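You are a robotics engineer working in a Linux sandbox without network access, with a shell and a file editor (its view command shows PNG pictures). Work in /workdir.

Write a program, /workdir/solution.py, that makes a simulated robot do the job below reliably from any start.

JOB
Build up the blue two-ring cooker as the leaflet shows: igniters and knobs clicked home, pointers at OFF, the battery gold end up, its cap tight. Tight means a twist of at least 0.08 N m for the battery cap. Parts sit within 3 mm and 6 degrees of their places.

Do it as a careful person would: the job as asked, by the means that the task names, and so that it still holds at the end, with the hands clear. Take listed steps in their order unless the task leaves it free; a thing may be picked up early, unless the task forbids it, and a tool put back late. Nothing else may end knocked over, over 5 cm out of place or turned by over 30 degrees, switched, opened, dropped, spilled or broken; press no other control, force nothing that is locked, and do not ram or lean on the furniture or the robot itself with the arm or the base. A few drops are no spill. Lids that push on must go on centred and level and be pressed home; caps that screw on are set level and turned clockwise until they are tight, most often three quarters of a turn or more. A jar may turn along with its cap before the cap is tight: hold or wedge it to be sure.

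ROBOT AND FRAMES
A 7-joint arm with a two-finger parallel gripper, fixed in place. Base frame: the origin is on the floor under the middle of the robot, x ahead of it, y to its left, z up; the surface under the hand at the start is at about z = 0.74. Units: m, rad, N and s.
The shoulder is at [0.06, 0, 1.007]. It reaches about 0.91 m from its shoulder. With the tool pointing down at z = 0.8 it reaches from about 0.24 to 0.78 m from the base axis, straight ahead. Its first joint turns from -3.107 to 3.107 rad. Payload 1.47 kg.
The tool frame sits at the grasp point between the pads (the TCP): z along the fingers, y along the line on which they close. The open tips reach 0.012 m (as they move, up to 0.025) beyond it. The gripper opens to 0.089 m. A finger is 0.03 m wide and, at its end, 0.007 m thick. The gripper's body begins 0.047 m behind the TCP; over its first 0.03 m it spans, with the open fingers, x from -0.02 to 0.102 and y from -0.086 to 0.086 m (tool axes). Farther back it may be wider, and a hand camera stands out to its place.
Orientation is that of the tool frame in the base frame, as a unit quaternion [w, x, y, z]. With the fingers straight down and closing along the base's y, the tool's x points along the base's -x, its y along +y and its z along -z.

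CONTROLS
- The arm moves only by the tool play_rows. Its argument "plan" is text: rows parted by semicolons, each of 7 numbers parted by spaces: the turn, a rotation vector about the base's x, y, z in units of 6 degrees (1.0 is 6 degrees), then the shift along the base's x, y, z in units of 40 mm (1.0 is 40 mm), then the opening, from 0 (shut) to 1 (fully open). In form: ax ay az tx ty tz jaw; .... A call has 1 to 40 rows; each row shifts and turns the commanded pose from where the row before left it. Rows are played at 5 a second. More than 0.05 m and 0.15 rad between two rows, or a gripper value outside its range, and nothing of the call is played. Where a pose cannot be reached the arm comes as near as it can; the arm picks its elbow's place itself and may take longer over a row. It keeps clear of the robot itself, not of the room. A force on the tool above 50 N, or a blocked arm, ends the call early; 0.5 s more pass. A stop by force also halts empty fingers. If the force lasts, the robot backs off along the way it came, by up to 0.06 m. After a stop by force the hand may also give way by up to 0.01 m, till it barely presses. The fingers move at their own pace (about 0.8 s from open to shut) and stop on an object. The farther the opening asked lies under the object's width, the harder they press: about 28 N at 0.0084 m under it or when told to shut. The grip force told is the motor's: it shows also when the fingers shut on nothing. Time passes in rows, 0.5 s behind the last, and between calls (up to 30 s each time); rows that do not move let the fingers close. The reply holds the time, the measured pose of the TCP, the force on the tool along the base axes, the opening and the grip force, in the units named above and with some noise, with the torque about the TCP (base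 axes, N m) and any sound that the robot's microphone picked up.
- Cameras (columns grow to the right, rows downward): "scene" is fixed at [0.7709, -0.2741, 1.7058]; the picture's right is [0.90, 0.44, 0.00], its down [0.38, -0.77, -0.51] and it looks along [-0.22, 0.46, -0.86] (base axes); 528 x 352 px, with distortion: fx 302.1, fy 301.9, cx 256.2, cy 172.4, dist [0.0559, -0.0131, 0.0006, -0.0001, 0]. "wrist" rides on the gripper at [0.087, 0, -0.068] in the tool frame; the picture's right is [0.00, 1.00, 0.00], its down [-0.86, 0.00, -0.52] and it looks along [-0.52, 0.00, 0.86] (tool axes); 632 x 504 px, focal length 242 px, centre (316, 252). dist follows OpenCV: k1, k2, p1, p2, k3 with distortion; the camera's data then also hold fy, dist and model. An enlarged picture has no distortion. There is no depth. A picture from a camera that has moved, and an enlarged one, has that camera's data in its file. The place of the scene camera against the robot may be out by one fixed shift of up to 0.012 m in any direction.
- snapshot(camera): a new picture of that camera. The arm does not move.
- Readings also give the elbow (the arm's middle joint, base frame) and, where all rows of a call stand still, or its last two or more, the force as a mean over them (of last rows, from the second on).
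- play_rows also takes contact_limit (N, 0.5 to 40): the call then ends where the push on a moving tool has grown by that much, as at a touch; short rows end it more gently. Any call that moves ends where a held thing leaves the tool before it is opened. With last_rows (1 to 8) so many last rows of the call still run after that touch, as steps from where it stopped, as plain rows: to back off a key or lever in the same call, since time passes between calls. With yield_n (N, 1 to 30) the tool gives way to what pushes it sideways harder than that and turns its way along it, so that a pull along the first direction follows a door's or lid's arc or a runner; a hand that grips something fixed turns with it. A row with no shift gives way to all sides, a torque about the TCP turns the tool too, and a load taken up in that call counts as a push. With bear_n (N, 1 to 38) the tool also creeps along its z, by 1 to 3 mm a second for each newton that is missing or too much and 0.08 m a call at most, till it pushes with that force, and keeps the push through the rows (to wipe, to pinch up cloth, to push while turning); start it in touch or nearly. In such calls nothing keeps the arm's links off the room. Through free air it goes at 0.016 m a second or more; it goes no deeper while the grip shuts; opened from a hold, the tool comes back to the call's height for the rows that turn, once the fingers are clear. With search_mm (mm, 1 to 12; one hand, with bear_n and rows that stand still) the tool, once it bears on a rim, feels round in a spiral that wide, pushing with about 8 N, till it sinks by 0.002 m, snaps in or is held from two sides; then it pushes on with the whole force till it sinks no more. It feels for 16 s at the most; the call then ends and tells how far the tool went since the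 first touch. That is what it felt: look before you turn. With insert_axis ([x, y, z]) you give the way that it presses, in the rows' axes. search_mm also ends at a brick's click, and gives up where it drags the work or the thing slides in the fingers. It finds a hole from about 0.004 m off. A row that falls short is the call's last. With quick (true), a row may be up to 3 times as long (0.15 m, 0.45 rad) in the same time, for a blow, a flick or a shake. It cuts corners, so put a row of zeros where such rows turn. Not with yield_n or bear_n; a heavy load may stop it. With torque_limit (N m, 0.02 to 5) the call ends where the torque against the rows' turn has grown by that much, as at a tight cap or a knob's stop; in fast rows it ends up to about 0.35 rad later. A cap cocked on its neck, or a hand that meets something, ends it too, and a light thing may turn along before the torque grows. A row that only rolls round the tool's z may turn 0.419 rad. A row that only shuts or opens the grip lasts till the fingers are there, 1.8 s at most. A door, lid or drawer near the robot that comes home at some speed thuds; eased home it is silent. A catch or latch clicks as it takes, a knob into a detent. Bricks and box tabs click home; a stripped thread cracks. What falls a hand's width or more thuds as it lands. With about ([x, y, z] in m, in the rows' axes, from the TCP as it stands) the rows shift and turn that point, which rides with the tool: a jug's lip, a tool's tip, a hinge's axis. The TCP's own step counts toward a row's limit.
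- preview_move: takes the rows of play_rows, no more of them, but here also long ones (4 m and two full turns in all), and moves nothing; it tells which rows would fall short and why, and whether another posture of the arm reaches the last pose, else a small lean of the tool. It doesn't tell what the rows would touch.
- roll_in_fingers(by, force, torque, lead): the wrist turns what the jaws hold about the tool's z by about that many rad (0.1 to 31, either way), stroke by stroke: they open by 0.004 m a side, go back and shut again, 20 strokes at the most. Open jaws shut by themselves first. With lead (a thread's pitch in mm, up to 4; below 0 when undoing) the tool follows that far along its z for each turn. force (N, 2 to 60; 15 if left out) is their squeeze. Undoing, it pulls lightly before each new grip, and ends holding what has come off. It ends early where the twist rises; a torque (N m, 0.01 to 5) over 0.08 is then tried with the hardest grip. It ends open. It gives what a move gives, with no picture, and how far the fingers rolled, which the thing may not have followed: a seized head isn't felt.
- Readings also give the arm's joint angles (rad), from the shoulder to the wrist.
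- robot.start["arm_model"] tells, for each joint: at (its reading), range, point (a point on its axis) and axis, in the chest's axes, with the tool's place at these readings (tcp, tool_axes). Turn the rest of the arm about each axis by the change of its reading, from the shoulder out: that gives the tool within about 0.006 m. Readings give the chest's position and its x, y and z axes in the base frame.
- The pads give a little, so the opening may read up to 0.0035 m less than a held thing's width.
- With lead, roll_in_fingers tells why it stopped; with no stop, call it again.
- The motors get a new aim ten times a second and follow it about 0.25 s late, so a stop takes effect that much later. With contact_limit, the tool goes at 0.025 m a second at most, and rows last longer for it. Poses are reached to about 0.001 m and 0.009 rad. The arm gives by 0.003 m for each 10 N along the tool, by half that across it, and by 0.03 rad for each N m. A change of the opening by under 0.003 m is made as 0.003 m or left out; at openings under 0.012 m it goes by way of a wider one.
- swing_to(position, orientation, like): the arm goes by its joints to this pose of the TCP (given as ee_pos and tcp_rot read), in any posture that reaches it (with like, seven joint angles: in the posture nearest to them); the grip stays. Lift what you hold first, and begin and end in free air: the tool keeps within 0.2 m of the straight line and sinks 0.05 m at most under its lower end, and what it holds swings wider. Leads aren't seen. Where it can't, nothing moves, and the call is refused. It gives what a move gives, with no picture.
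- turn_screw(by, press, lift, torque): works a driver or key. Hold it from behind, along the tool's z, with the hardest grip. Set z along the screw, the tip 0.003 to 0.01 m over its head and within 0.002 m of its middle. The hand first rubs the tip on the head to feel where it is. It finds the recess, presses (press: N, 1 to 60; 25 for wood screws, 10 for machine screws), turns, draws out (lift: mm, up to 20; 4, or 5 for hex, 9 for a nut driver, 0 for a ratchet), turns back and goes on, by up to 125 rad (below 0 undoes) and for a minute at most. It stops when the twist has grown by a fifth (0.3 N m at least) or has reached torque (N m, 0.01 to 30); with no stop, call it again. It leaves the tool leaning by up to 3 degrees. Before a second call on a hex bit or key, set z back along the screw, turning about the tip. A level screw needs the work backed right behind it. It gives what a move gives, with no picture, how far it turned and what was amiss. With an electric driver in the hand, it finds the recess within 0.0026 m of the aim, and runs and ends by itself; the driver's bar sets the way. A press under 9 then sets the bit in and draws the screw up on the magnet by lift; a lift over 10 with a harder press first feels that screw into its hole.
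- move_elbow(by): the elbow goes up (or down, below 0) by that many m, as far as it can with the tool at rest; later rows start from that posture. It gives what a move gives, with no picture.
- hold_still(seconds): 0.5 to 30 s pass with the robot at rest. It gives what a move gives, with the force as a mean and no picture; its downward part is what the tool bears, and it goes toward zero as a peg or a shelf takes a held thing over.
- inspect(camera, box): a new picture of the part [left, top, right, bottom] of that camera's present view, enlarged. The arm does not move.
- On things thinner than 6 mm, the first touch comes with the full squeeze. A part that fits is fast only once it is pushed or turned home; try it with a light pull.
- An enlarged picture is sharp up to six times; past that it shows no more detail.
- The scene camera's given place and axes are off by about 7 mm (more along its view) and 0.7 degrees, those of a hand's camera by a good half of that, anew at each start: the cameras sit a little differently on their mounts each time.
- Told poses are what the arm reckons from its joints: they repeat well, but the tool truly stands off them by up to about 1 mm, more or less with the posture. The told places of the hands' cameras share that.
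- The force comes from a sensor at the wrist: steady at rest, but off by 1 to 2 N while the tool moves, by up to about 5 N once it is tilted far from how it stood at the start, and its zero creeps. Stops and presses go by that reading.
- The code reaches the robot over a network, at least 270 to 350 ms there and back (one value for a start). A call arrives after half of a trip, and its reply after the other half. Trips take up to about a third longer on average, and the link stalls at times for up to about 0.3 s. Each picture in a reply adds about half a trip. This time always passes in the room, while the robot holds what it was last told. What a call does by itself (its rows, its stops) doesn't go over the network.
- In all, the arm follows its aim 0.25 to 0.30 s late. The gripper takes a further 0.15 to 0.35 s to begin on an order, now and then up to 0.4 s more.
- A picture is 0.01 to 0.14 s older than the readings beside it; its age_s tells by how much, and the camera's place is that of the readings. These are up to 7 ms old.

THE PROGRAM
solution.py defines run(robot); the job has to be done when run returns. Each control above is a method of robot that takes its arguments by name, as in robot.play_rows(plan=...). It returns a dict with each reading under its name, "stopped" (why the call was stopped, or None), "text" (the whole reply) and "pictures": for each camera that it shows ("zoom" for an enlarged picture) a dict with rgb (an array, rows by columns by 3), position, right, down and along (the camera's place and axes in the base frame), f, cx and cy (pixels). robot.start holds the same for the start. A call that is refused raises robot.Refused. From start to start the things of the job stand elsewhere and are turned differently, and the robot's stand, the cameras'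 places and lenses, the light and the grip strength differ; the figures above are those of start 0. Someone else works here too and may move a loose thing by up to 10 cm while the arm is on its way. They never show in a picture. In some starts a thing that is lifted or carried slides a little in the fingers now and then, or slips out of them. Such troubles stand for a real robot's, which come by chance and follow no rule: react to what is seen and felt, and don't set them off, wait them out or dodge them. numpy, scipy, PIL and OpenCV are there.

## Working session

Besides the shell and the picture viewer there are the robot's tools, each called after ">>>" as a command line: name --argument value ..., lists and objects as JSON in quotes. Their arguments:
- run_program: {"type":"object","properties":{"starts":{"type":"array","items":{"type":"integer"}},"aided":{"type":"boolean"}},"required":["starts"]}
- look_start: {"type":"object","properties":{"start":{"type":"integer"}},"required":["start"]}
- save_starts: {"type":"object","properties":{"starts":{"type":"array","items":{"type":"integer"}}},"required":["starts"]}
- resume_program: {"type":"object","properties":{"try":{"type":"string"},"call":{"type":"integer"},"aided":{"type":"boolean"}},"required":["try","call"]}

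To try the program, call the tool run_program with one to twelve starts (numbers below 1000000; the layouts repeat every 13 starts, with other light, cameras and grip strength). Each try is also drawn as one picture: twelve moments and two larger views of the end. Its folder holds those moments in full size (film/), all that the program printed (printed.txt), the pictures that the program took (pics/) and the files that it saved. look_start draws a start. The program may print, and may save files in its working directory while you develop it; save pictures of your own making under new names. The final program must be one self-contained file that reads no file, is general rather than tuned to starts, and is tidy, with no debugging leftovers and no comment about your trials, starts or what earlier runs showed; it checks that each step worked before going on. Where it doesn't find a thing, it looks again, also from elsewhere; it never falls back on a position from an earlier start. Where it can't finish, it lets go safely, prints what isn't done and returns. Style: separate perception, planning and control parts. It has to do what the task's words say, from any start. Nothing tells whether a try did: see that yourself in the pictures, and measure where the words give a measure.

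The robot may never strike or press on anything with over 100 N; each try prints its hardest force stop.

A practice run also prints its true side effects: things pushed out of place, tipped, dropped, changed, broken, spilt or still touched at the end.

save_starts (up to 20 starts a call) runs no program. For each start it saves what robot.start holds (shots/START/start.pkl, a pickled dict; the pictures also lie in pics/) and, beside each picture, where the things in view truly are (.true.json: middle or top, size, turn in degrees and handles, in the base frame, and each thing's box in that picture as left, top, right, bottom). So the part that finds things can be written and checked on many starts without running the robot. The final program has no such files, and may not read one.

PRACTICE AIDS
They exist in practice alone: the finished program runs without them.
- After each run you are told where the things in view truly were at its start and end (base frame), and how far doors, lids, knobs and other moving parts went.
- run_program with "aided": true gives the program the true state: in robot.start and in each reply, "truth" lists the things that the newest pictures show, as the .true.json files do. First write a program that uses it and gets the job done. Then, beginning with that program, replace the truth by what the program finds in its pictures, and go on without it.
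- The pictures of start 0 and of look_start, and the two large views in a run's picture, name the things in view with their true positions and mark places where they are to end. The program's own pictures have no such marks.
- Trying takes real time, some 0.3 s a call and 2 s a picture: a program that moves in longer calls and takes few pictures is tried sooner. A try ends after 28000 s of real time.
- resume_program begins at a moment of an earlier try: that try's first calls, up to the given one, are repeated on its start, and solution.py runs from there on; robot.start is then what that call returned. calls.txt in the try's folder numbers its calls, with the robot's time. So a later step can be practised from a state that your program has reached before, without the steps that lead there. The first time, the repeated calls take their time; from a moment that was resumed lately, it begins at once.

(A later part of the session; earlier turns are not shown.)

```bash
cd /workdir && ls . src dev runs && wc -l src/*.py && cat src/00_base.py src/10_models.py src/12_kinds.py
```

```text
.:
dev
pics
runs
shots
solution.py
src
start0

dev:
a.png
b.png
build.py
cal.py
cams004.pkl
collect.py
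core.py
data.py
dv.py
e1.py
e2.py
e3.py
e4.py
e5.py
e6.py
fitdim.py
geo.py
gt.pkl
h004.npy
lib0.py
meas.py
mont.py
scenes.png
sv.py
t1.pkl
t1.py
t2.py
t3.py
t4.pkl
t4.py
t5.py
t6.py
t7.py
t8.py
t_close.py
truth.py
wrists.png
wrists2.png

runs:
002_start1
003_start1
004_start1
005_start1
006_start1
007_start1
008_start1
009_start0
010_start1
010_start10
010_start11
010_start12
010_start2
010_start3
010_start4
010_start5
010_start6
010_start7
010_start8
010_start9

src:
00_base.py
10_models.py
12_kinds.py
14_terrain.py
15_kinematics.py
20_cameras.py
22_matching.py
30_space.py
40_control.py
50_workplace.py
  121 src/00_base.py
  204 src/10_models.py
   60 src/12_kinds.py
   57 src/14_terrain.py
   61 src/15_kinematics.py
  207 src/20_cameras.py
  231 src/22_matching.py
   65 src/30_space.py
   91 src/40_control.py
  106 src/50_workplace.py
 1203 total
"""Builds up the two-ring cooker in the order of its leaflet.

Sections: geometry, models of the things, perception, planning, control, and the job itself.
Lengths are in metres and poses are 4 x 4 matrices; only the tables of shapes are in millimetres.
"""
from dataclasses import dataclass, field
from functools import cached_property, lru_cache

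import cv2
import numpy as np
from numpy.lib.stride_tricks import sliding_window_view
from scipy.optimize import least_squares
from scipy.spatial.transform import Rotation

MM = 0.001
DEG = np.pi / 180
X, Y, Z = np.eye(3)
TABLE_HEIGHT = 0.74


class Trouble(Exception):
    """A step did not work out; the message tells what was seen or felt."""


# ======================================================================================
# Geometry
# ======================================================================================

def turn(vector):
    return Rotation.from_rotvec(vector).as_matrix()


def turn_vector(matrix):
    return Rotation.from_matrix(matrix).as_rotvec()


def pose(position=(0, 0, 0), rotation=None):
    result = np.eye(4)
    result[:3, 3] = position
    if rotation is not None:
        result[:3, :3] = rotation
    return result


def inverse(frame):
    return pose(-frame[:3, :3].T @ frame[:3, 3], frame[:3, :3].T)


def apply(frame, points):
    return np.asarray(points) @ frame[:3, :3].T + frame[:3, 3]


def carried(frames, points):
    """The points as each of many frames places them."""
    return points @ frames[:, :3, :3].transpose(0, 2, 1) + frames[:, None, :3, 3]


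def shifted(frame, offset):
    return pose(frame[:3, 3] + offset, frame[:3, :3])


def nudge(step):
    """The pose of a step given as a shift followed by a rotation vector."""
    return pose(step[:3], turn(step[3:6]))


def unit(vector):
    return vector / (np.linalg.norm(vector, axis=-1, keepdims=True) + 1e-12)


def angle_between(a, b):
    return np.arccos(np.clip(np.sum(unit(a) * unit(b), axis=-1), -1, 1))


def level_direction(azimuth):
    return np.array([np.cos(azimuth), np.sin(azimuth), 0.0])


def direction_at(azimuth, rise):
    return np.cos(rise) * level_direction(azimuth) + np.sin(rise) * Z


def shortest_turn(a, b):
    """The smallest rotation that takes direction a to direction b."""
    axis = np.cross(a, b)
    if np.linalg.norm(axis) < 1e-9:
        axis = np.cross(a, X if abs(a[0]) < 0.9 else Y)
    return turn(unit(axis) * angle_between(a, b))


def spaced(low, high, step):
    return np.linspace(low, high, max(2, int(np.ceil(abs(high - low) / step)) + 1))


def around(count):
    return np.arange(count) * 2 * np.pi / count


def grid(*axes):
    return np.stack(np.meshgrid(*axes, indexing="ij"), -1).reshape(-1, len(axes))


def box_surface(low, high, step):
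    points = grid(*[spaced(a, b, step) for a, b in zip(low, high)])
    return points[(np.isclose(points, low) | np.isclose(points, high)).any(1)]


def round_kernel(radius):
    return cv2.getStructuringElement(cv2.MORPH_ELLIPSE, (2 * radius + 1, 2 * radius + 1))


def ring_kernel(inner, outer):
    """A filter that averages over a ring of cells."""
    distances = np.hypot(*np.mgrid[-outer:outer + 1, -outer:outer + 1])
    ring = np.float32((distances >= inner) & (distances <= outer))
    return ring / ring.sum()


FINGERS_DOWN = np.diag([-1.0, 1.0, -1.0])


# ======================================================================================
# Models: the parts, the cooker and the hand
# ======================================================================================

class Shape:
    """A solid: a (radius, height) profile turned about z, with bars and painted lines on it."""

    CELL = 0.1 * MM

    def __init__(self, profile, bars=(), lines=()):
        self.profile = np.array(profile, float) * MM
        self.bars = np.array(bars, float).reshape(-1, 2, 3) * MM
        self.lines = np.concatenate([np.array(lines, float).reshape(-1, 2, 3) * MM, self._bar_edges()])
        self.radius = self.profile[:, 0].max()
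        self.height = max([self.profile[:, 1].max(), *self.bars[:, 1, 2]])
        self.middle = Z * self.height / 2
        self.size = np.hypot(2 * self.radius, self.height)
        self.grain = float(np.clip(self.size / 70, 0.4 * MM, 1.2 * MM))
        self.cloud = self._surface(self.grain)
        self.sparse = self._surface(max(2 * MM, self.size / 30))
        self._section = self._draw_section()
        self._steps = np.r_[np.arange(0.4, 2.1, 0.4) * MM, spaced(2.5 * MM, self.size, self.size / 45)]

    def _bar_edges(self):
        edges = []
        for bar in self.bars:
            corners = grid(*bar.T)
            edges += [(a, b) for i, a in enumerate(corners) for b in corners[:i] if np.sum(a != b) == 1]
        return np.array(edges).reshape(-1, 2, 3)

    def _surface(self, step):
        points = [box_surface(low, high, step) for low, high in self.bars]
        for a, b in zip(self.profile, np.roll(self.profile, -1, 0)):
            for share in np.linspace(0, 1, int(np.linalg.norm(b - a) / step) + 1, endpoint=False):
                radius, height = a + share * (b - a)
                angles = around(int(2 * np.pi * radius / step) + 1)
                points.append(np.c_[radius * np.cos(angles), radius * np.sin(angles), 0 * angles + height])
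        return np.vstack(points)

    def _draw_section(self):
        section = np.zeros((int(self.height / self.CELL) + 12, int(self.radius / self.CELL) + 6), np.uint8)
        cv2.fillPoly(section, [np.round(self.profile / self.CELL + [0, 5]).astype(np.int32)], 1)
        return cv2.erode(section, np.ones((5, 5)), borderValue=1) > 0

    def contains(self, points):
        rows, columns = self._section.shape
        row = np.clip(points[..., 2] / self.CELL + 5.5, 0, rows - 1).astype(int)
        column = np.minimum(np.hypot(points[..., 0], points[..., 1]) / self.CELL + 0.5, columns - 1).astype(int)
        inside = self._section[row, column]
        for low, high in self.bars + np.array([[0.2 * MM], [-0.2 * MM]]):
            within = np.ones_like(inside)
            for axis in range(3):
                within &= (points[..., axis] > low[axis]) & (points[..., axis] < high[axis])
            inside |= within
        return inside

    def outline(self, eye, step):
        """Points and tangents of the creases and contours that are seen from the eye."""
        points, tangents = [], []
        lines = list(self.lines)
        distance, azimuth = np.hypot(eye[0], eye[1]), np.arctan2(eye[1], eye[0])
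        for (radius, height), (next_radius, next_height) in zip(self.profile, np.roll(self.profile, -1, 0)):
            if radius == 0:
                continue
            angles = around(int(2 * np.pi * radius / step) + 4)
            points.append(np.c_[radius * np.cos(angles), radius * np.sin(angles), 0 * angles + height])
            tangents.append(np.c_[-np.sin(angles), np.cos(angles), 0 * angles])
            if next_radius == radius and next_height > height and distance > radius:
                for side in (1, -1):
                    foot = radius * level_direction(azimuth + side * np.arccos(radius / distance))
                    lines.append((foot + Z * height, foot + Z * next_height))
        for a, b in lines:
            count = int(np.linalg.norm(b - a) / step) + 1
            points.append(a + np.outer((np.arange(count) + 0.5) / count, b - a))
            tangents.append(np.tile(unit(b - a), (count, 1)))
        points, tangents = np.vstack(points), np.vstack(tangents)
        seen = self.shows(eye, points) & (abs(np.sum(unit(eye - points) * tangents, axis=1)) < 0.97)
        return points[seen], tangents[seen]

    def shows(self, eye, points):
        return ~self.contains(points[:, None] + unit(eye - points)[:, None] * self._steps[:, None]).any(1)

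    def on_silhouette(self, eye, points):
        """Whether the line of sight only grazes the solid at each point."""
        return ~self.contains(points[:, None] - unit(eye - points)[:, None] * self._steps[2::2, None]).any(1)


def crown_shape(radius):
    wall, recess, spigot = radius + 0.2, radius - 5.95, radius - 7.4
    return Shape([(8.8, 0), (spigot, 0), (spigot, 5.9), (wall, 5.9), (wall, 18), (recess + 1.05, 18),
                  (recess, 16.95), (recess, 11.45), (8.8, 11.45)])


def burner_cap_shape(radius):
    wall, spigot = radius + 0.1, radius - 6.4
    return Shape([(0, 0), (spigot, 0), (spigot, 6), (wall, 6), (wall, 12.35), (wall - 0.7, 13.4), (0, 14.2)])


def support_shape():
    bars = [np.sort(np.round(bar @ turn(Z * azimuth).T, 3), axis=0) for azimuth in around(4)
            for bar in ([(68, -2.6, 10.1), (74, 2.6, 43.4)], [(34.8, -2.6, 43.4), (74, 2.6, 54.3)])]
    return Shape([(66.7, 0), (73.25, 0), (73.25, 10.1), (66.7, 10.1)], bars)


def cup_shape(radius):
    return Shape([(0, 0), (radius, 0), (radius, 12), (radius - 3.1, 12), (radius - 4.1, 11), (radius - 4.1, 0.1),
                  (4, 0.1), (4, 6.5), (2.5, 8), (0, 8)])


IGNITER_SHAPE = Shape([(0, 0), (1.7, 0), (2.5, 0.8), (2.5, 7.5), (4.55, 7.5), (4.55, 24.7), (3.5, 25.7),
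                       (1.25, 25.7), (1.25, 29), (0, 29)])
TUBE_SHAPE = Shape([(5.4, 0), (8.03, 0), (8.03, 22.1), (5.4, 22.1), (4.4, 21), (4.4, 1.1)])
BATTERY_SHAPE = Shape([(0, 0), (7, 0), (7, 35.7), (7, 48.7), (2.7, 48.9), (2.7, 50.1), (0, 50.1)])
BATTERY_CAP_SHAPE = Shape([(12.3, 0), (14.6, 0), (14.6, 22.9), (13.7, 24.1), (7.9, 24.1), (7.9, 26.5), (0, 27),
                           (0, 22), (11.2, 22), (11.2, 1)])
KNOB_SHAPE = Shape([(3.5, 0), (17.05, 0), (17.05, 7), (0, 7), (0, 6), (3.5, 6)],
                   [[(-16.1, -5.2, 7), (16.1, 5.2, 22)]],
                   [[(3, side, 22.2), (15, side, 22.2)] for side in (-1.35, 1.35)]
                   + [[(end, -1.35, 22.2), (end, 1.35, 22.2)] for end in (3, 15)])
SOCKET_SHAPE = Shape([(0, 0), (6, 0), (6, 8), (3.7, 8), (2.7, 7), (2.7, 0.1), (0, 0.1)])
SPINDLE_SHAPE = Shape([(0, 0), (3, 0), (3, 11), (2, 12), (0, 12)])
WELL_SHAPE = Shape([(7.7, 0), (10.9, 0), (10.9, 12), (8.95, 12), (7.7, 10.75)])
SMALL_HOLDER_SHAPE = Shape([(2.9, 0), (11, 0), (11, 8.7), (2.9, 8.7)])
LARGE_HOLDER_SHAPE = Shape([(7.8, 0), (13, 0), (13, 13.9), (7.8, 13.9)])
DISC_SHAPE = Shape([(0, 0), (65, 0), (62, 3.5), (0, 3.5)])

# The cooker's frame lies on its panel midway between the spindles: x to the small ring, y to the back.
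PANEL_DOTS = np.array([(-112.65, 0.8, 0.1), (-105.6, -20.9, 0.1), (56.4, 0.8, 0.1), (63.45, -20.9, 0.1)]) * MM
BURNERS = np.array([(-84.5, 121.7, 5.1), (84.5, 121.7, 5.1)]) * MM
SOCKETS = np.array([(-46.8, 121.7, 5.1), (53.8, 121.7, 5.1)]) * MM
SPINDLES = np.array([(-84.5, 0, 0), (84.5, 0, 0)]) * MM
WELL = np.array([0, 5.0, 0]) * MM
PLATE_LEVEL, BOARD_LEVEL, TABLE_LEVEL = 1.6 * MM, -52 * MM, -64 * MM
BODY_OUTLINE = np.array([(-172, -31), (172, 205)]) * MM
BOARD_OUTLINE = np.array([(-430, -97.2), (430, 222.8)]) * MM
LEAFLET_STEPS = [(np.array([(-290, front), (260, 590)]) * MM, level * MM)
                 for front, level in ((238, 30), (285, 120), (330, 215))]
CUP_SHAPES = (cup_shape(26.1), cup_shape(19.1))
FIXTURES = ([(shape, at) for shape, at in zip(CUP_SHAPES, BURNERS)] + [(WELL_SHAPE, WELL)]
            + [(SOCKET_SHAPE, at) for at in SOCKETS] + [(SPINDLE_SHAPE, at) for at in SPINDLES]
            + [(DISC_SHAPE, at - Z * DISC_SHAPE.height) for at in BURNERS]
            + [(SMALL_HOLDER_SHAPE, np.array([side * 225.1 * MM, -57.2 * MM, BOARD_LEVEL])) for side in (-1, 1)]
            + [(LARGE_HOLDER_SHAPE, np.array([-60.3 * MM, -72.3 * MM, BOARD_LEVEL]))])


class Hand:
    """The gripper with its camera, in the tool frame."""

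    OPEN = 88.8 * MM
    HALF_WIDTH = 16.5 * MM
    CORNER = 4 * MM
    THICKNESS = 6.5 * MM
    BODY = np.array([[(-28, -54, -85), (28, 54, -49)], [(-40, -52, -210), (40, 52, -85)],
                     [(-62, -21, -130), (-35, 21, -80)], [(74, -17, -110), (114, 17, -66)],
                     [(35, -8, -135), (80, 8, -92)]]) * MM

    @staticmethod
    def reach(gap):
        """How far the fingertips stand beyond the TCP; they swing on links."""
        return np.sqrt((54 * MM) ** 2 - (gap / 2 - 9.5 * MM) ** 2) - 28.9 * MM

    @classmethod
    def finger_boxes(cls, gap):
        """Plate, rib and links of both fingers."""
        inner, outer, tip = gap / 2, gap / 2 + cls.THICKNESS, cls.reach(gap)
        right = np.array([[(-cls.HALF_WIDTH, inner, tip - 42 * MM), (cls.HALF_WIDTH, outer, tip)],
                          [(-8.5 * MM, outer, tip - 42 * MM), (8.5 * MM, outer + 6 * MM, tip - 9 * MM)],
                          [(-15 * MM, inner, -60 * MM), (15 * MM, outer + 12 * MM, tip - 40 * MM)],
                          [(-9 * MM, outer, -80 * MM), (9 * MM, outer + 46 * MM - 0.13 * gap, tip - 55 * MM)]])
        return np.concatenate([right, np.sort(right * [1, -1, 1], axis=1)])

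    @classmethod
    @lru_cache(maxsize=64)
    def finger_points(cls, gap):
        """Points on the outer ends of the fingers, whose corners are rounded."""
        boxes = cls.finger_boxes(gap)
        points = np.vstack([box_surface(low, high, 3.3 * MM) for low, high in boxes[[0, 1, 4, 5]]])
        centres = np.c_[np.sign(points[:, 0]) * (cls.HALF_WIDTH - cls.CORNER), points[:, 1],
                        np.full(len(points), cls.reach(gap) - cls.CORNER)]
        corner = (abs(points[:, 0]) > abs(centres[:, 0])) & (points[:, 2] > centres[:, 2])
        points[corner] = centres[corner] + cls.CORNER * unit(points[corner] - centres[corner])
        rim = (abs(points[:, 0]) > cls.HALF_WIDTH - 1e-6) | corner | (points[:, 2] > cls.reach(gap) - 14 * MM)
        return points[rim]

    @classmethod
    @lru_cache(maxsize=64)
    def body_points(cls, gap):
        boxes = np.concatenate([cls.BODY, cls.finger_boxes(gap)[[2, 3, 6, 7]]])
        return np.vstack([box_surface(low, high, 16 * MM) for low, high in boxes])

    @classmethod
    def outer_points(cls, gap):
        return np.vstack([cls.finger_points(gap)[::5], cls.body_points(gap)[::2]])

    @classmethod
    def hides(cls, eye, points, gap, margin):
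        """Which of the points the fingers or the palm hide from the eye."""
        boxes = np.concatenate([cls.finger_boxes(gap), cls.BODY[:1]]) + np.array([[-margin], [margin]])
        rays = points - eye
        shares = (boxes[:, :, None] - eye) / np.where(abs(rays) < 1e-9, 1e-9, rays)
        enter, leave = shares.min(1).max(-1), shares.max(1).min(-1)
        return ((enter < leave) & (enter < 1) & (leave > 0)).any(0)


def upright(yaws=(0,)):
    return list(turn(np.outer(yaws, Z)))


def leaning(angle, count, yaws=(0,), sweep=2 * np.pi):
    return [turn(level_direction(azimuth) * angle * DEG) @ rotation
            for azimuth in around(count) * sweep / (2 * np.pi) for rotation in upright(yaws)]


def band(radius, heights, count=8):
    return np.array([radius * level_direction(azimuth) + Z * height
                     for height in heights for azimuth in around(count)]) * MM


@dataclass(eq=False)
class Kind:
    """One sort of part: its shape, the rotations it may rest in, and patches of colour on it."""

    name: str
    shape: Shape
    rests: list
    patches: list
    count: int = 1
    showiest_height: float = 12 * MM
    sure_score: float = 0.6

    def middle(self, frame):
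        return apply(frame, self.shape.middle)


DISC_RESTS = upright() + leaning(12, 6) + leaning(24, 12) + leaning(36, 18)
KNOB_YAWS, SUPPORT_YAWS = around(20), around(22) / 4


def crown_kind(name, radius):
    return Kind(name, crown_shape(radius), DISC_RESTS, [("pale", band(radius - 2.5, [18], 16))])


def burner_cap_kind(name, radius):
    return Kind(name, burner_cap_shape(radius), DISC_RESTS, [("dark", band(radius - 3, [13.5], 16))])


IGNITER = Kind("igniter", IGNITER_SHAPE, upright() + leaning(90, 36), [("pale", band(4.55, [11, 16, 21]))], 2, 5 * MM)
TUBE = Kind("mixing tube", TUBE_SHAPE, upright() + leaning(90, 18, sweep=np.pi),
            [("brass", np.r_[band(8.03, [4, 11, 18]), band(6.7, [0, 22.1])])], 2)
CROWNS = (crown_kind("large crown", 29), crown_kind("small crown", 22))
BURNER_CAPS = (burner_cap_kind("large burner cap", 29), burner_cap_kind("small burner cap", 22))
SUPPORT = Kind("pan support", support_shape(), upright(SUPPORT_YAWS) + leaning(8.5, 8, SUPPORT_YAWS),
               [("dark", np.r_[band(70, [10.1], 20), band(45, [54.3], 4), band(62, [54.3], 4)])], 2)
BATTERY = Kind("battery", BATTERY_SHAPE, upright() + leaning(90, 40),
               [("green", band(7, [18, 24, 30])), ("brass", np.r_[band(7, [39, 45]), band(5, [48.8])])],
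               showiest_height=25 * MM)
BATTERY_CAP = Kind("battery cap", BATTERY_CAP_SHAPE, upright() + leaning(90, 30),
                   [("red", np.r_[band(14.6, [5, 12, 19]), band(11, [24.1])])])
KNOB = Kind("knob", KNOB_SHAPE, upright(KNOB_YAWS) + leaning(27, 10, KNOB_YAWS) + leaning(39, 14, KNOB_YAWS),
            [("dark", np.r_[band(14, [7], 12), np.array([(x, 0, 22) for x in (-13, -9, -5)]) * MM]),
             ("white", np.array([(x, 0, 22) for x in (6, 9, 12)]) * MM)], 2)
KINDS = (SUPPORT, *BURNER_CAPS, *CROWNS, BATTERY_CAP, KNOB, BATTERY, TUBE, IGNITER)
```

```bash
cd /workdir && cat src/14_terrain.py src/15_kinematics.py src/20_cameras.py
```

```text
class Terrain:
    """A map of the heights of all that stands on the table, drawn in the cooker's frame."""

    CORNER = np.array([-0.8, -0.5])
    CELLS = (1600, 1100)
    SIGHT_STEPS = np.geomspace(1.5 * MM, 0.13, 26)

    def __init__(self, cooker, things=()):
        self.cooker, self.to_cooker = cooker, inverse(cooker)
        self.ground = np.full(self.CELLS, TABLE_LEVEL, np.float32)
        for outline, level in ((BOARD_OUTLINE, BOARD_LEVEL), (BODY_OUTLINE, PLATE_LEVEL)):
            self.ground[self._block(outline)] = level
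        heights = self.ground.copy()
        for outline, level in LEAFLET_STEPS:
            heights[self._block(outline)] = level
        self.things = list(things)
        clouds = [shape.cloud + at for shape, at in FIXTURES]
        points = np.vstack(clouds + [apply(self.to_cooker @ frame, shape.cloud) for shape, frame in things])
        np.maximum.at(heights, self._cells(points), points[:, 2].astype(np.float32))
        self._widened = {0: cv2.morphologyEx(heights, cv2.MORPH_CLOSE, np.ones((3, 3)))}

    def _cells(self, points):
        cells = np.clip(((points[..., :2] - self.CORNER) / MM + 0.5).astype(int), 0, np.array(self.CELLS) - 1)
        return cells[..., 0], cells[..., 1]

    def _block(self, outline):
        return tuple(slice(first, last + 1) for first, last in self._cells(outline))

    def on_ground(self, places):
        """The points on the table, the board or the cooker at these places of the cooker's frame."""
        return apply(self.cooker, np.c_[places, self.ground[self._cells(places)]])

    def levels_near(self, point, distance):
        place = apply(self.to_cooker, point)[:2]
        levels = np.unique(self.ground[self._block(np.array([place - distance, place + distance]))])
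        if abs(levels[-1] - PLATE_LEVEL) < MM:
            levels = np.r_[levels, BURNERS[0, 2]] if self.ground[self._cells(place)] == levels[-1] else levels[:-1]
        return levels + self.cooker[2, 3]

    def clearance(self, points, spread=0):
        """How high the points stand over all that lies within `spread` millimetres of them."""
        if spread not in self._widened:
            kernel = round_kernel(spread) if spread < 8 else np.ones((2 * spread + 1, 2 * spread + 1), np.uint8)
            self._widened[spread] = cv2.dilate(self._widened[0], kernel)
        points = apply(self.to_cooker, points)
        return points[..., 2] - self._widened[spread][self._cells(points)]

    def room(self, tools, points, spread):
        """The least clearance of points that ride on the tool, for each of the tool's poses."""
        return self.clearance(carried(tools, points), spread).min(1)

    def hides(self, eyes, points, spread=0):
        """Whether something stands between the eyes and the points."""
        sight = points[..., None, :] + unit(eyes - points)[:, None] * self.SIGHT_STEPS[:, None]
        return (self.clearance(sight, spread) < -0.5 * MM).any(1)


class Kinematics:
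    """The arm as a chain of turning joints. Its methods take many postures or poses at once."""

    JOINT_MARGIN = 0.12

    def __init__(self, start):
        model = start["arm_model"]
        chest = pose(start["chest position"], np.transpose(start["chest axes"]))
        self.rest = np.array(model["at"])
        self.low, self.high = np.transpose(model["range"]) + [[self.JOINT_MARGIN], [-self.JOINT_MARGIN]]
        self.points = apply(chest, model["point"])
        self.axes = unit(np.array(model["axis"]) @ chest[:3, :3].T)
        self.tool = chest @ pose(model["tcp"], turn(turn_vector(np.transpose(model["tool_axes"]))))
        self.shoulder = self.points[0]
        self._twists = np.zeros((7, 4, 4))
        self._twists[:, :3, :3] = np.cross(np.eye(3), self.axes[:, None])
        self._twists[:, :3, 3] = np.cross(self.points, self.axes)

    def forward(self, joints):
        """The tool's poses, and a point and the direction of each joint's axis."""
        angles = (joints - self.rest)[:, :, None, None]
        links = np.eye(4) + np.sin(angles) * self._twists + (1 - np.cos(angles)) * (self._twists @ self._twists)
        for index in range(1, 7):
            links[:, index] = links[:, index - 1] @ links[:, index]
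        points = (links[..., :3, :3] @ self.points[..., None])[..., 0] + links[..., :3, 3]
        return links[:, -1] @ self.tool, points, (links[..., :3, :3] @ self.axes[..., None])[..., 0]

    def solve(self, tools, seeds=None):
        """Postures with the elbow up for the tool's poses, and whether each reaches its pose."""
        joints = self._seeds(tools) if seeds is None else np.tile(seeds, (len(tools) // len(np.atleast_2d(seeds)), 1))
        for step in range(26):
            reached, points, axes = self.forward(joints)
            twist = turn_vector(tools[:, :3, :3] @ reached[:, :3, :3].transpose(0, 2, 1))
            error = np.c_[tools[:, :3, 3] - reached[:, :3, 3], 0.3 * twist]
            slopes = np.concatenate([np.cross(axes, reached[:, None, :3, 3] - points), 0.3 * axes], 2)
            drift = -joints * [0, 0, 0.3, 0, 0.08, 0, 0] * (step < 18)
            wanted = error - np.einsum("nj,njk->nk", drift, slopes)
            damped = slopes.transpose(0, 2, 1) @ slopes + 3e-4 * np.eye(6)
            change = drift + (slopes @ np.linalg.solve(damped, wanted[..., None]))[..., 0]
            joints = joints + change / np.maximum(1, abs(change).max(1, keepdims=True) / 0.5)
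            joints[:, 6] = (joints[:, 6] + np.pi) % (2 * np.pi) - np.pi
            joints[:, :6] = np.clip(joints[:, :6], self.low[:6], self.high[:6])
        return joints, (np.linalg.norm(error, axis=1) < 0.5 * MM) & (abs(joints[:, 6]) < self.high[6])

    def _seeds(self, tools):
        wrists = tools[:, :3, 3] - 0.25 * tools[:, :3, 2] - self.shoulder
        joints = np.tile([0, 0.3, 0, 1.5, 0, 1.2, 0], (len(tools), 1))
        joints[:, 0] = np.arctan2(wrists[:, 1], wrists[:, 0])
        relative = self.forward(joints)[0][:, :3, :3].transpose(0, 2, 1) @ tools[:, :3, :3]
        roll = np.arctan2(relative[:, 1, 0] - relative[:, 0, 1], relative[:, 0, 0] + relative[:, 1, 1])
        joints[:, 6] = roll * np.sign(self.axes[6] @ self.tool[:3, 2])
        return joints

    @staticmethod
    def strain(joints):
        """How awkward postures are: stretched, leaning back, with a straight or twisted wrist, or near a stop."""
        excess = [abs(joints[:, 2]) - 0.5, -0.45 - joints[:, 1], joints[:, 3] - 2.45, 0.45 - joints[:, 3],
                  abs(joints[:, 4]) - 1.3, 0.45 - abs(joints[:, 5]), joints[:, 5] - 2.5, abs(joints[:, 6]) - 2.6]
        return 2 * np.maximum(0, excess).sum(0)


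# ======================================================================================
# Perception: pictures, the cooker's place and the camera's mount
# ======================================================================================

def ramp(values, low, high):
    return np.clip((values - low) / (high - low), 0, 1)


def find_edges(image, faintest=0.004):
    """Per pixel: how surely a sharp edge runs there, times 1 and times the cosine and sine of its doubled angle."""
    smooth = cv2.GaussianBlur(np.log(image.astype(np.float32) + 45), (0, 0), 0.8)
    across, down = (cv2.Sobel(smooth, cv2.CV_32F, *order, scale=1 / 8) for order in ((1, 0), (0, 1)))
    cosine, sine = (across ** 2 - down ** 2).mean(2), (2 * across * down).mean(2)
    size = np.sqrt(np.hypot(cosine, sine)) + 1e-6
    sharp = np.maximum(0, size - 0.8 * cv2.GaussianBlur(size, (0, 0), 2.5))
    noise = max(faintest, 1.6 * float(np.median(size)))
    strength = sharp ** 2 / (sharp ** 2 + noise ** 2) * (size / cv2.dilate(size, np.ones((3, 3)))) ** 2
    return np.dstack([strength, strength * cosine / size ** 2, strength * sine / size ** 2])


class View:
    """A picture with the pose of its camera; `correction` is the error of the camera's mount."""

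    def __init__(self, picture, correction=None, mount=None, gap=Hand.OPEN):
        self.rgb, self.gap = picture["rgb"], gap
        self.focal, self.centre = picture["f"], np.array([picture["cx"], picture["cy"]]) - 0.5
        if picture.get("dist") is not None:
            lens = np.array([[self.focal, 0, self.centre[0]], [0, self.focal, self.centre[1]], [0, 0, 1]])
            self.rgb = cv2.undistort(self.rgb, lens, np.array(picture["dist"], float))
        axes = np.transpose([picture["right"], picture["down"], picture["along"]])
        self.told = pose(picture["position"], turn(turn_vector(axes)))
        self.camera = self.told if correction is None else self.told @ correction
        self.tool = None if mount is None else self.told @ inverse(mount)
        self.size = np.array(self.rgb.shape[1::-1])

    @property
    def eye(self):
        return self.camera[:3, 3]

    def project(self, points):
        seen = (points - self.eye) @ self.camera[:3, :3]
        return self.focal * seen[..., :2] / np.maximum(seen[..., 2:], 0.01) + self.centre

    def rays(self, pixels):
        slopes = (np.asarray(pixels) - self.centre) / self.focal
        return np.concatenate([slopes, np.ones_like(slopes[..., :1])], -1) @ self.camera[:3, :3].T

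    def on_level(self, pixels, height):
        rays = self.rays(pixels)
        return self.eye + rays * (height - self.eye[2]) / np.minimum(rays[..., 2:], -1e-3)

    def pixel_size(self, point):
        return (point - self.eye) @ self.camera[:3, 2] / self.focal

    def holds(self, pixels, border=2):
        return ((pixels >= border) & (pixels < self.size - 1 - border)).all(-1)

    def shows(self, points):
        """Which of the points are in the picture and not behind the hand."""
        to_tool = inverse(self.tool)
        behind = Hand.hides(apply(to_tool, self.eye), apply(to_tool, points), self.gap, 0.6 * MM)
        return self.holds(self.project(points)) & ~behind

    def covered_by(self, solids, clouds, margin):
        """A mask of the pixels near convex solids, given by their corners, and near clouds of points."""
        mask = np.zeros(self.size[::-1], np.uint8)
        for corners in solids:
            cv2.fillConvexPoly(mask, cv2.convexHull(self.project(corners).astype(np.int32)), 1)
        for cloud in clouds:
            pixels = self.project(cloud)
            mask[*np.round(pixels[self.holds(pixels, 0)]).astype(int).T[::-1]] = 1
        return cv2.dilate(mask, round_kernel(min(round(margin / self.table_pixel), 20))) > 0

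    @cached_property
    def table_pixel(self):
        return self.pixel_size(self.on_level(self.size / 2, TABLE_HEIGHT))

    @cached_property
    def colours(self):
        """How well each pixel fits each of the parts' colours, from 0 to 1, in the light of its surroundings."""
        image = cv2.GaussianBlur(self.rgb, (0, 0), 0.8)
        window = 2 * int(np.clip(0.06 / self.table_pixel / 8, 4, 40)) + 1
        small = cv2.resize(image, None, fx=1 / 8, fy=1 / 8, interpolation=cv2.INTER_AREA)
        small = cv2.medianBlur(cv2.copyMakeBorder(small, *[window] * 4, cv2.BORDER_REFLECT), window)
        surroundings = cv2.resize(small[window:-window, window:-window], tuple(self.size))
        levels = np.log(image.astype(np.float32) + 20)
        relative = levels - np.log(surroundings.astype(np.float32) + 20)
        reddish, yellowish = levels[..., 0] - levels[..., 1], levels[..., 1] - levels[..., 2]
        cooler, lighter = relative[..., 2] - relative[..., 0], relative.mean(2)
        grey = ramp(reddish, 0.24, 0.14) * ramp(yellowish, 0.24, 0.14) * ramp(yellowish, -0.5, -0.3)
        return {"red": ramp(reddish, 0.3, 0.45) * ramp(yellowish, 0.4, 0.25),
                "brass": ramp(yellowish, 0.27, 0.45) * ramp(reddish, 0.02, 0.12),
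                "green": ramp(yellowish - reddish, 0.12, 0.26) * ramp(reddish, 0.14, 0.06),
                "dark": grey * ramp(lighter, -0.25, -0.55),
                "pale": grey * ramp(cooler, 0.02, 0.14) * ramp(lighter, -0.5, -0.25),
                "white": grey * ramp(lighter, -0.15, 0.15)}

    @cached_property
    def strong_edges(self):
        return find_edges(self.rgb, 0.015)

    def detail(self, mask):
        """How much edge runs in several directions near each pixel; a straight edge counts for little."""
        edges = cv2.GaussianBlur(self.strong_edges * mask[..., None], (0, 0), min(6 * MM / self.table_pixel, 25))
        return edges[..., 0] - 0.85 * np.hypot(edges[..., 1], edges[..., 2])


def blue_mask(rgb):
    red, green, blue = rgb.astype(np.float32).transpose(2, 0, 1)
    return (blue > 1.45 * red + 12) & (blue > 1.12 * green)


def blue_spot(view):
    """Where the largest blue patch of a picture lies at the cooker's height, or None."""
    mask = cv2.morphologyEx(blue_mask(view.rgb).astype(np.uint8), cv2.MORPH_OPEN, np.ones((3, 3)))
    count, labels = cv2.connectedComponents(mask)
    best, best_size = None, 60
    for label in range(1, count):
        points = view.on_level(np.argwhere(labels == label)[:, ::-1], TABLE_HEIGHT - TABLE_LEVEL)
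        spot = np.median(points, axis=0)
        if len(points) > best_size and 0.2 < np.hypot(*spot[:2]) < 1.0:
            best, best_size = spot, len(points)
    return best


def white_dots(view, height):
    """The pixels of round white spots on blue, and their diameters if they lie at that height."""
    red = view.rgb[..., 0].astype(np.float32)
    reach = int(np.clip(9 * MM / view.pixel_size(view.on_level(view.size / 2, height)), 4, 60))
    window = np.ones((2 * reach + 1, 2 * reach + 1), np.uint8)
    contrast = red - cv2.morphologyEx(cv2.GaussianBlur(red, (0, 0), 1), cv2.MORPH_OPEN, window)
    mask = (contrast > np.maximum(20, 0.5 * cv2.dilate(contrast, np.ones((7, 7))))).astype(np.uint8)
    bluish = view.rgb[..., 2] > 1.15 * red
    pixels, diameters = [], []
    for contour in cv2.findContours(mask, cv2.RETR_LIST, cv2.CHAIN_APPROX_NONE)[0]:
        rim = contour[:, 0].astype(float)
        if len(rim) < 10 or not view.holds(rim, 6).all():
            continue
        on_panel = view.on_level(rim, height)
        radii = np.linalg.norm(on_panel - on_panel.mean(0), axis=1)
        diameter = 2 * radii.mean() + view.pixel_size(on_panel[0])
        if not 3.5 * MM < diameter < 12 * MM or radii.std() > 0.13 * radii.mean():
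            continue
        inside = cv2.drawContours(np.zeros_like(mask), [contour], -1, 1, -1)
        near = cv2.dilate(inside, round_kernel(2)) > 0
        ring = (cv2.dilate(inside, round_kernel(5)) > 0) & ~near
        if mask[inside > 0].mean() < 0.95 or bluish[ring].mean() < 0.7:
            continue
        dark, light = np.median(red[ring]), np.median(red[inside > 0])
        weights = np.clip(2 * (red[near] - dark) / max(light - dark, 1) - 0.5, 0, 1)
        pixels.append(np.average(np.argwhere(near)[:, ::-1], axis=0, weights=weights + 1e-9))
        diameters.append(diameter)
    return np.reshape(pixels, (-1, 2)), np.array(diameters)


def cooker_from_dots(view):
    """The cooker's rough pose from the two large and two small dots on its panel, or None."""
    height = TABLE_HEIGHT - TABLE_LEVEL
    pixels, diameters = white_dots(view, height)
    points = view.on_level(pixels, height)
    span = PANEL_DOTS[2] - PANEL_DOTS[0]
    best, best_error = None, 5 * MM
    for left, right in grid(*[np.flatnonzero(diameters > 7 * MM)] * 2):
        scale = np.linalg.norm(points[right] - points[left]) / np.linalg.norm(span)
        if abs(scale - 1) > 0.12:
            continue
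        rotation = shortest_turn(span, points[right] - points[left])
        expected = points[left] + scale * (PANEL_DOTS - PANEL_DOTS[0]) @ rotation.T
        error = np.linalg.norm(expected[:, None] - points, axis=2).min(1).max()
        if error < best_error and rotation[2, 2] > 0:
            first_dot = view.eye + (points[left] - view.eye) / scale
            best, best_error = pose(first_dot - rotation @ PANEL_DOTS[0], rotation), error
    return best


def sighted_dots(view, cooker, tolerance):
    """The panel's dots that a picture shows near their expected places, as (told camera, dot, ray) triples."""
    pixels, diameters = white_dots(view, cooker[2, 3])
    points = view.on_level(pixels, cooker[2, 3])
    sightings = []
    for index, dot in enumerate(PANEL_DOTS):
        misses = np.linalg.norm(points - apply(cooker, dot), axis=1) + ((diameters > 7 * MM) == index % 2)
        if len(misses) and misses.min() < tolerance:
            sightings.append((view.told, dot, np.append((pixels[misses.argmin()] - view.centre) / view.focal, 1)))
    return sightings


def adjust_cooker(sightings, cooker, correction, mount_spread):
    """Fits the cooker's pose and the mount's error to the sightings; also gives how far each one is missed."""
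    cameras, dots, rays = (np.array(column) for column in zip(*sightings))

    def unpack(values):
        return shifted(cooker @ pose(rotation=turn(Z * values[3])), values[:3]), correction @ nudge(values[4:])

    def misses(values):
        frame, error = unpack(values)
        true = cameras @ error
        seen = np.einsum("ni,nij->nj", apply(frame, dots) - true[:, :3, 3], true[:, :3, :3])
        return seen[:, :2] - rays[:, :2] * seen[:, 2:]

    def residuals(values):
        return np.r_[misses(values).ravel() / (0.15 * MM), values[4:7] / mount_spread, values[7:] / (2 * mount_spread)]

    fit = least_squares(residuals, np.zeros(10), loss="soft_l1", f_scale=2, x_scale=MM)
    return *unpack(fit.x), np.linalg.norm(misses(fit.x), axis=1)
```

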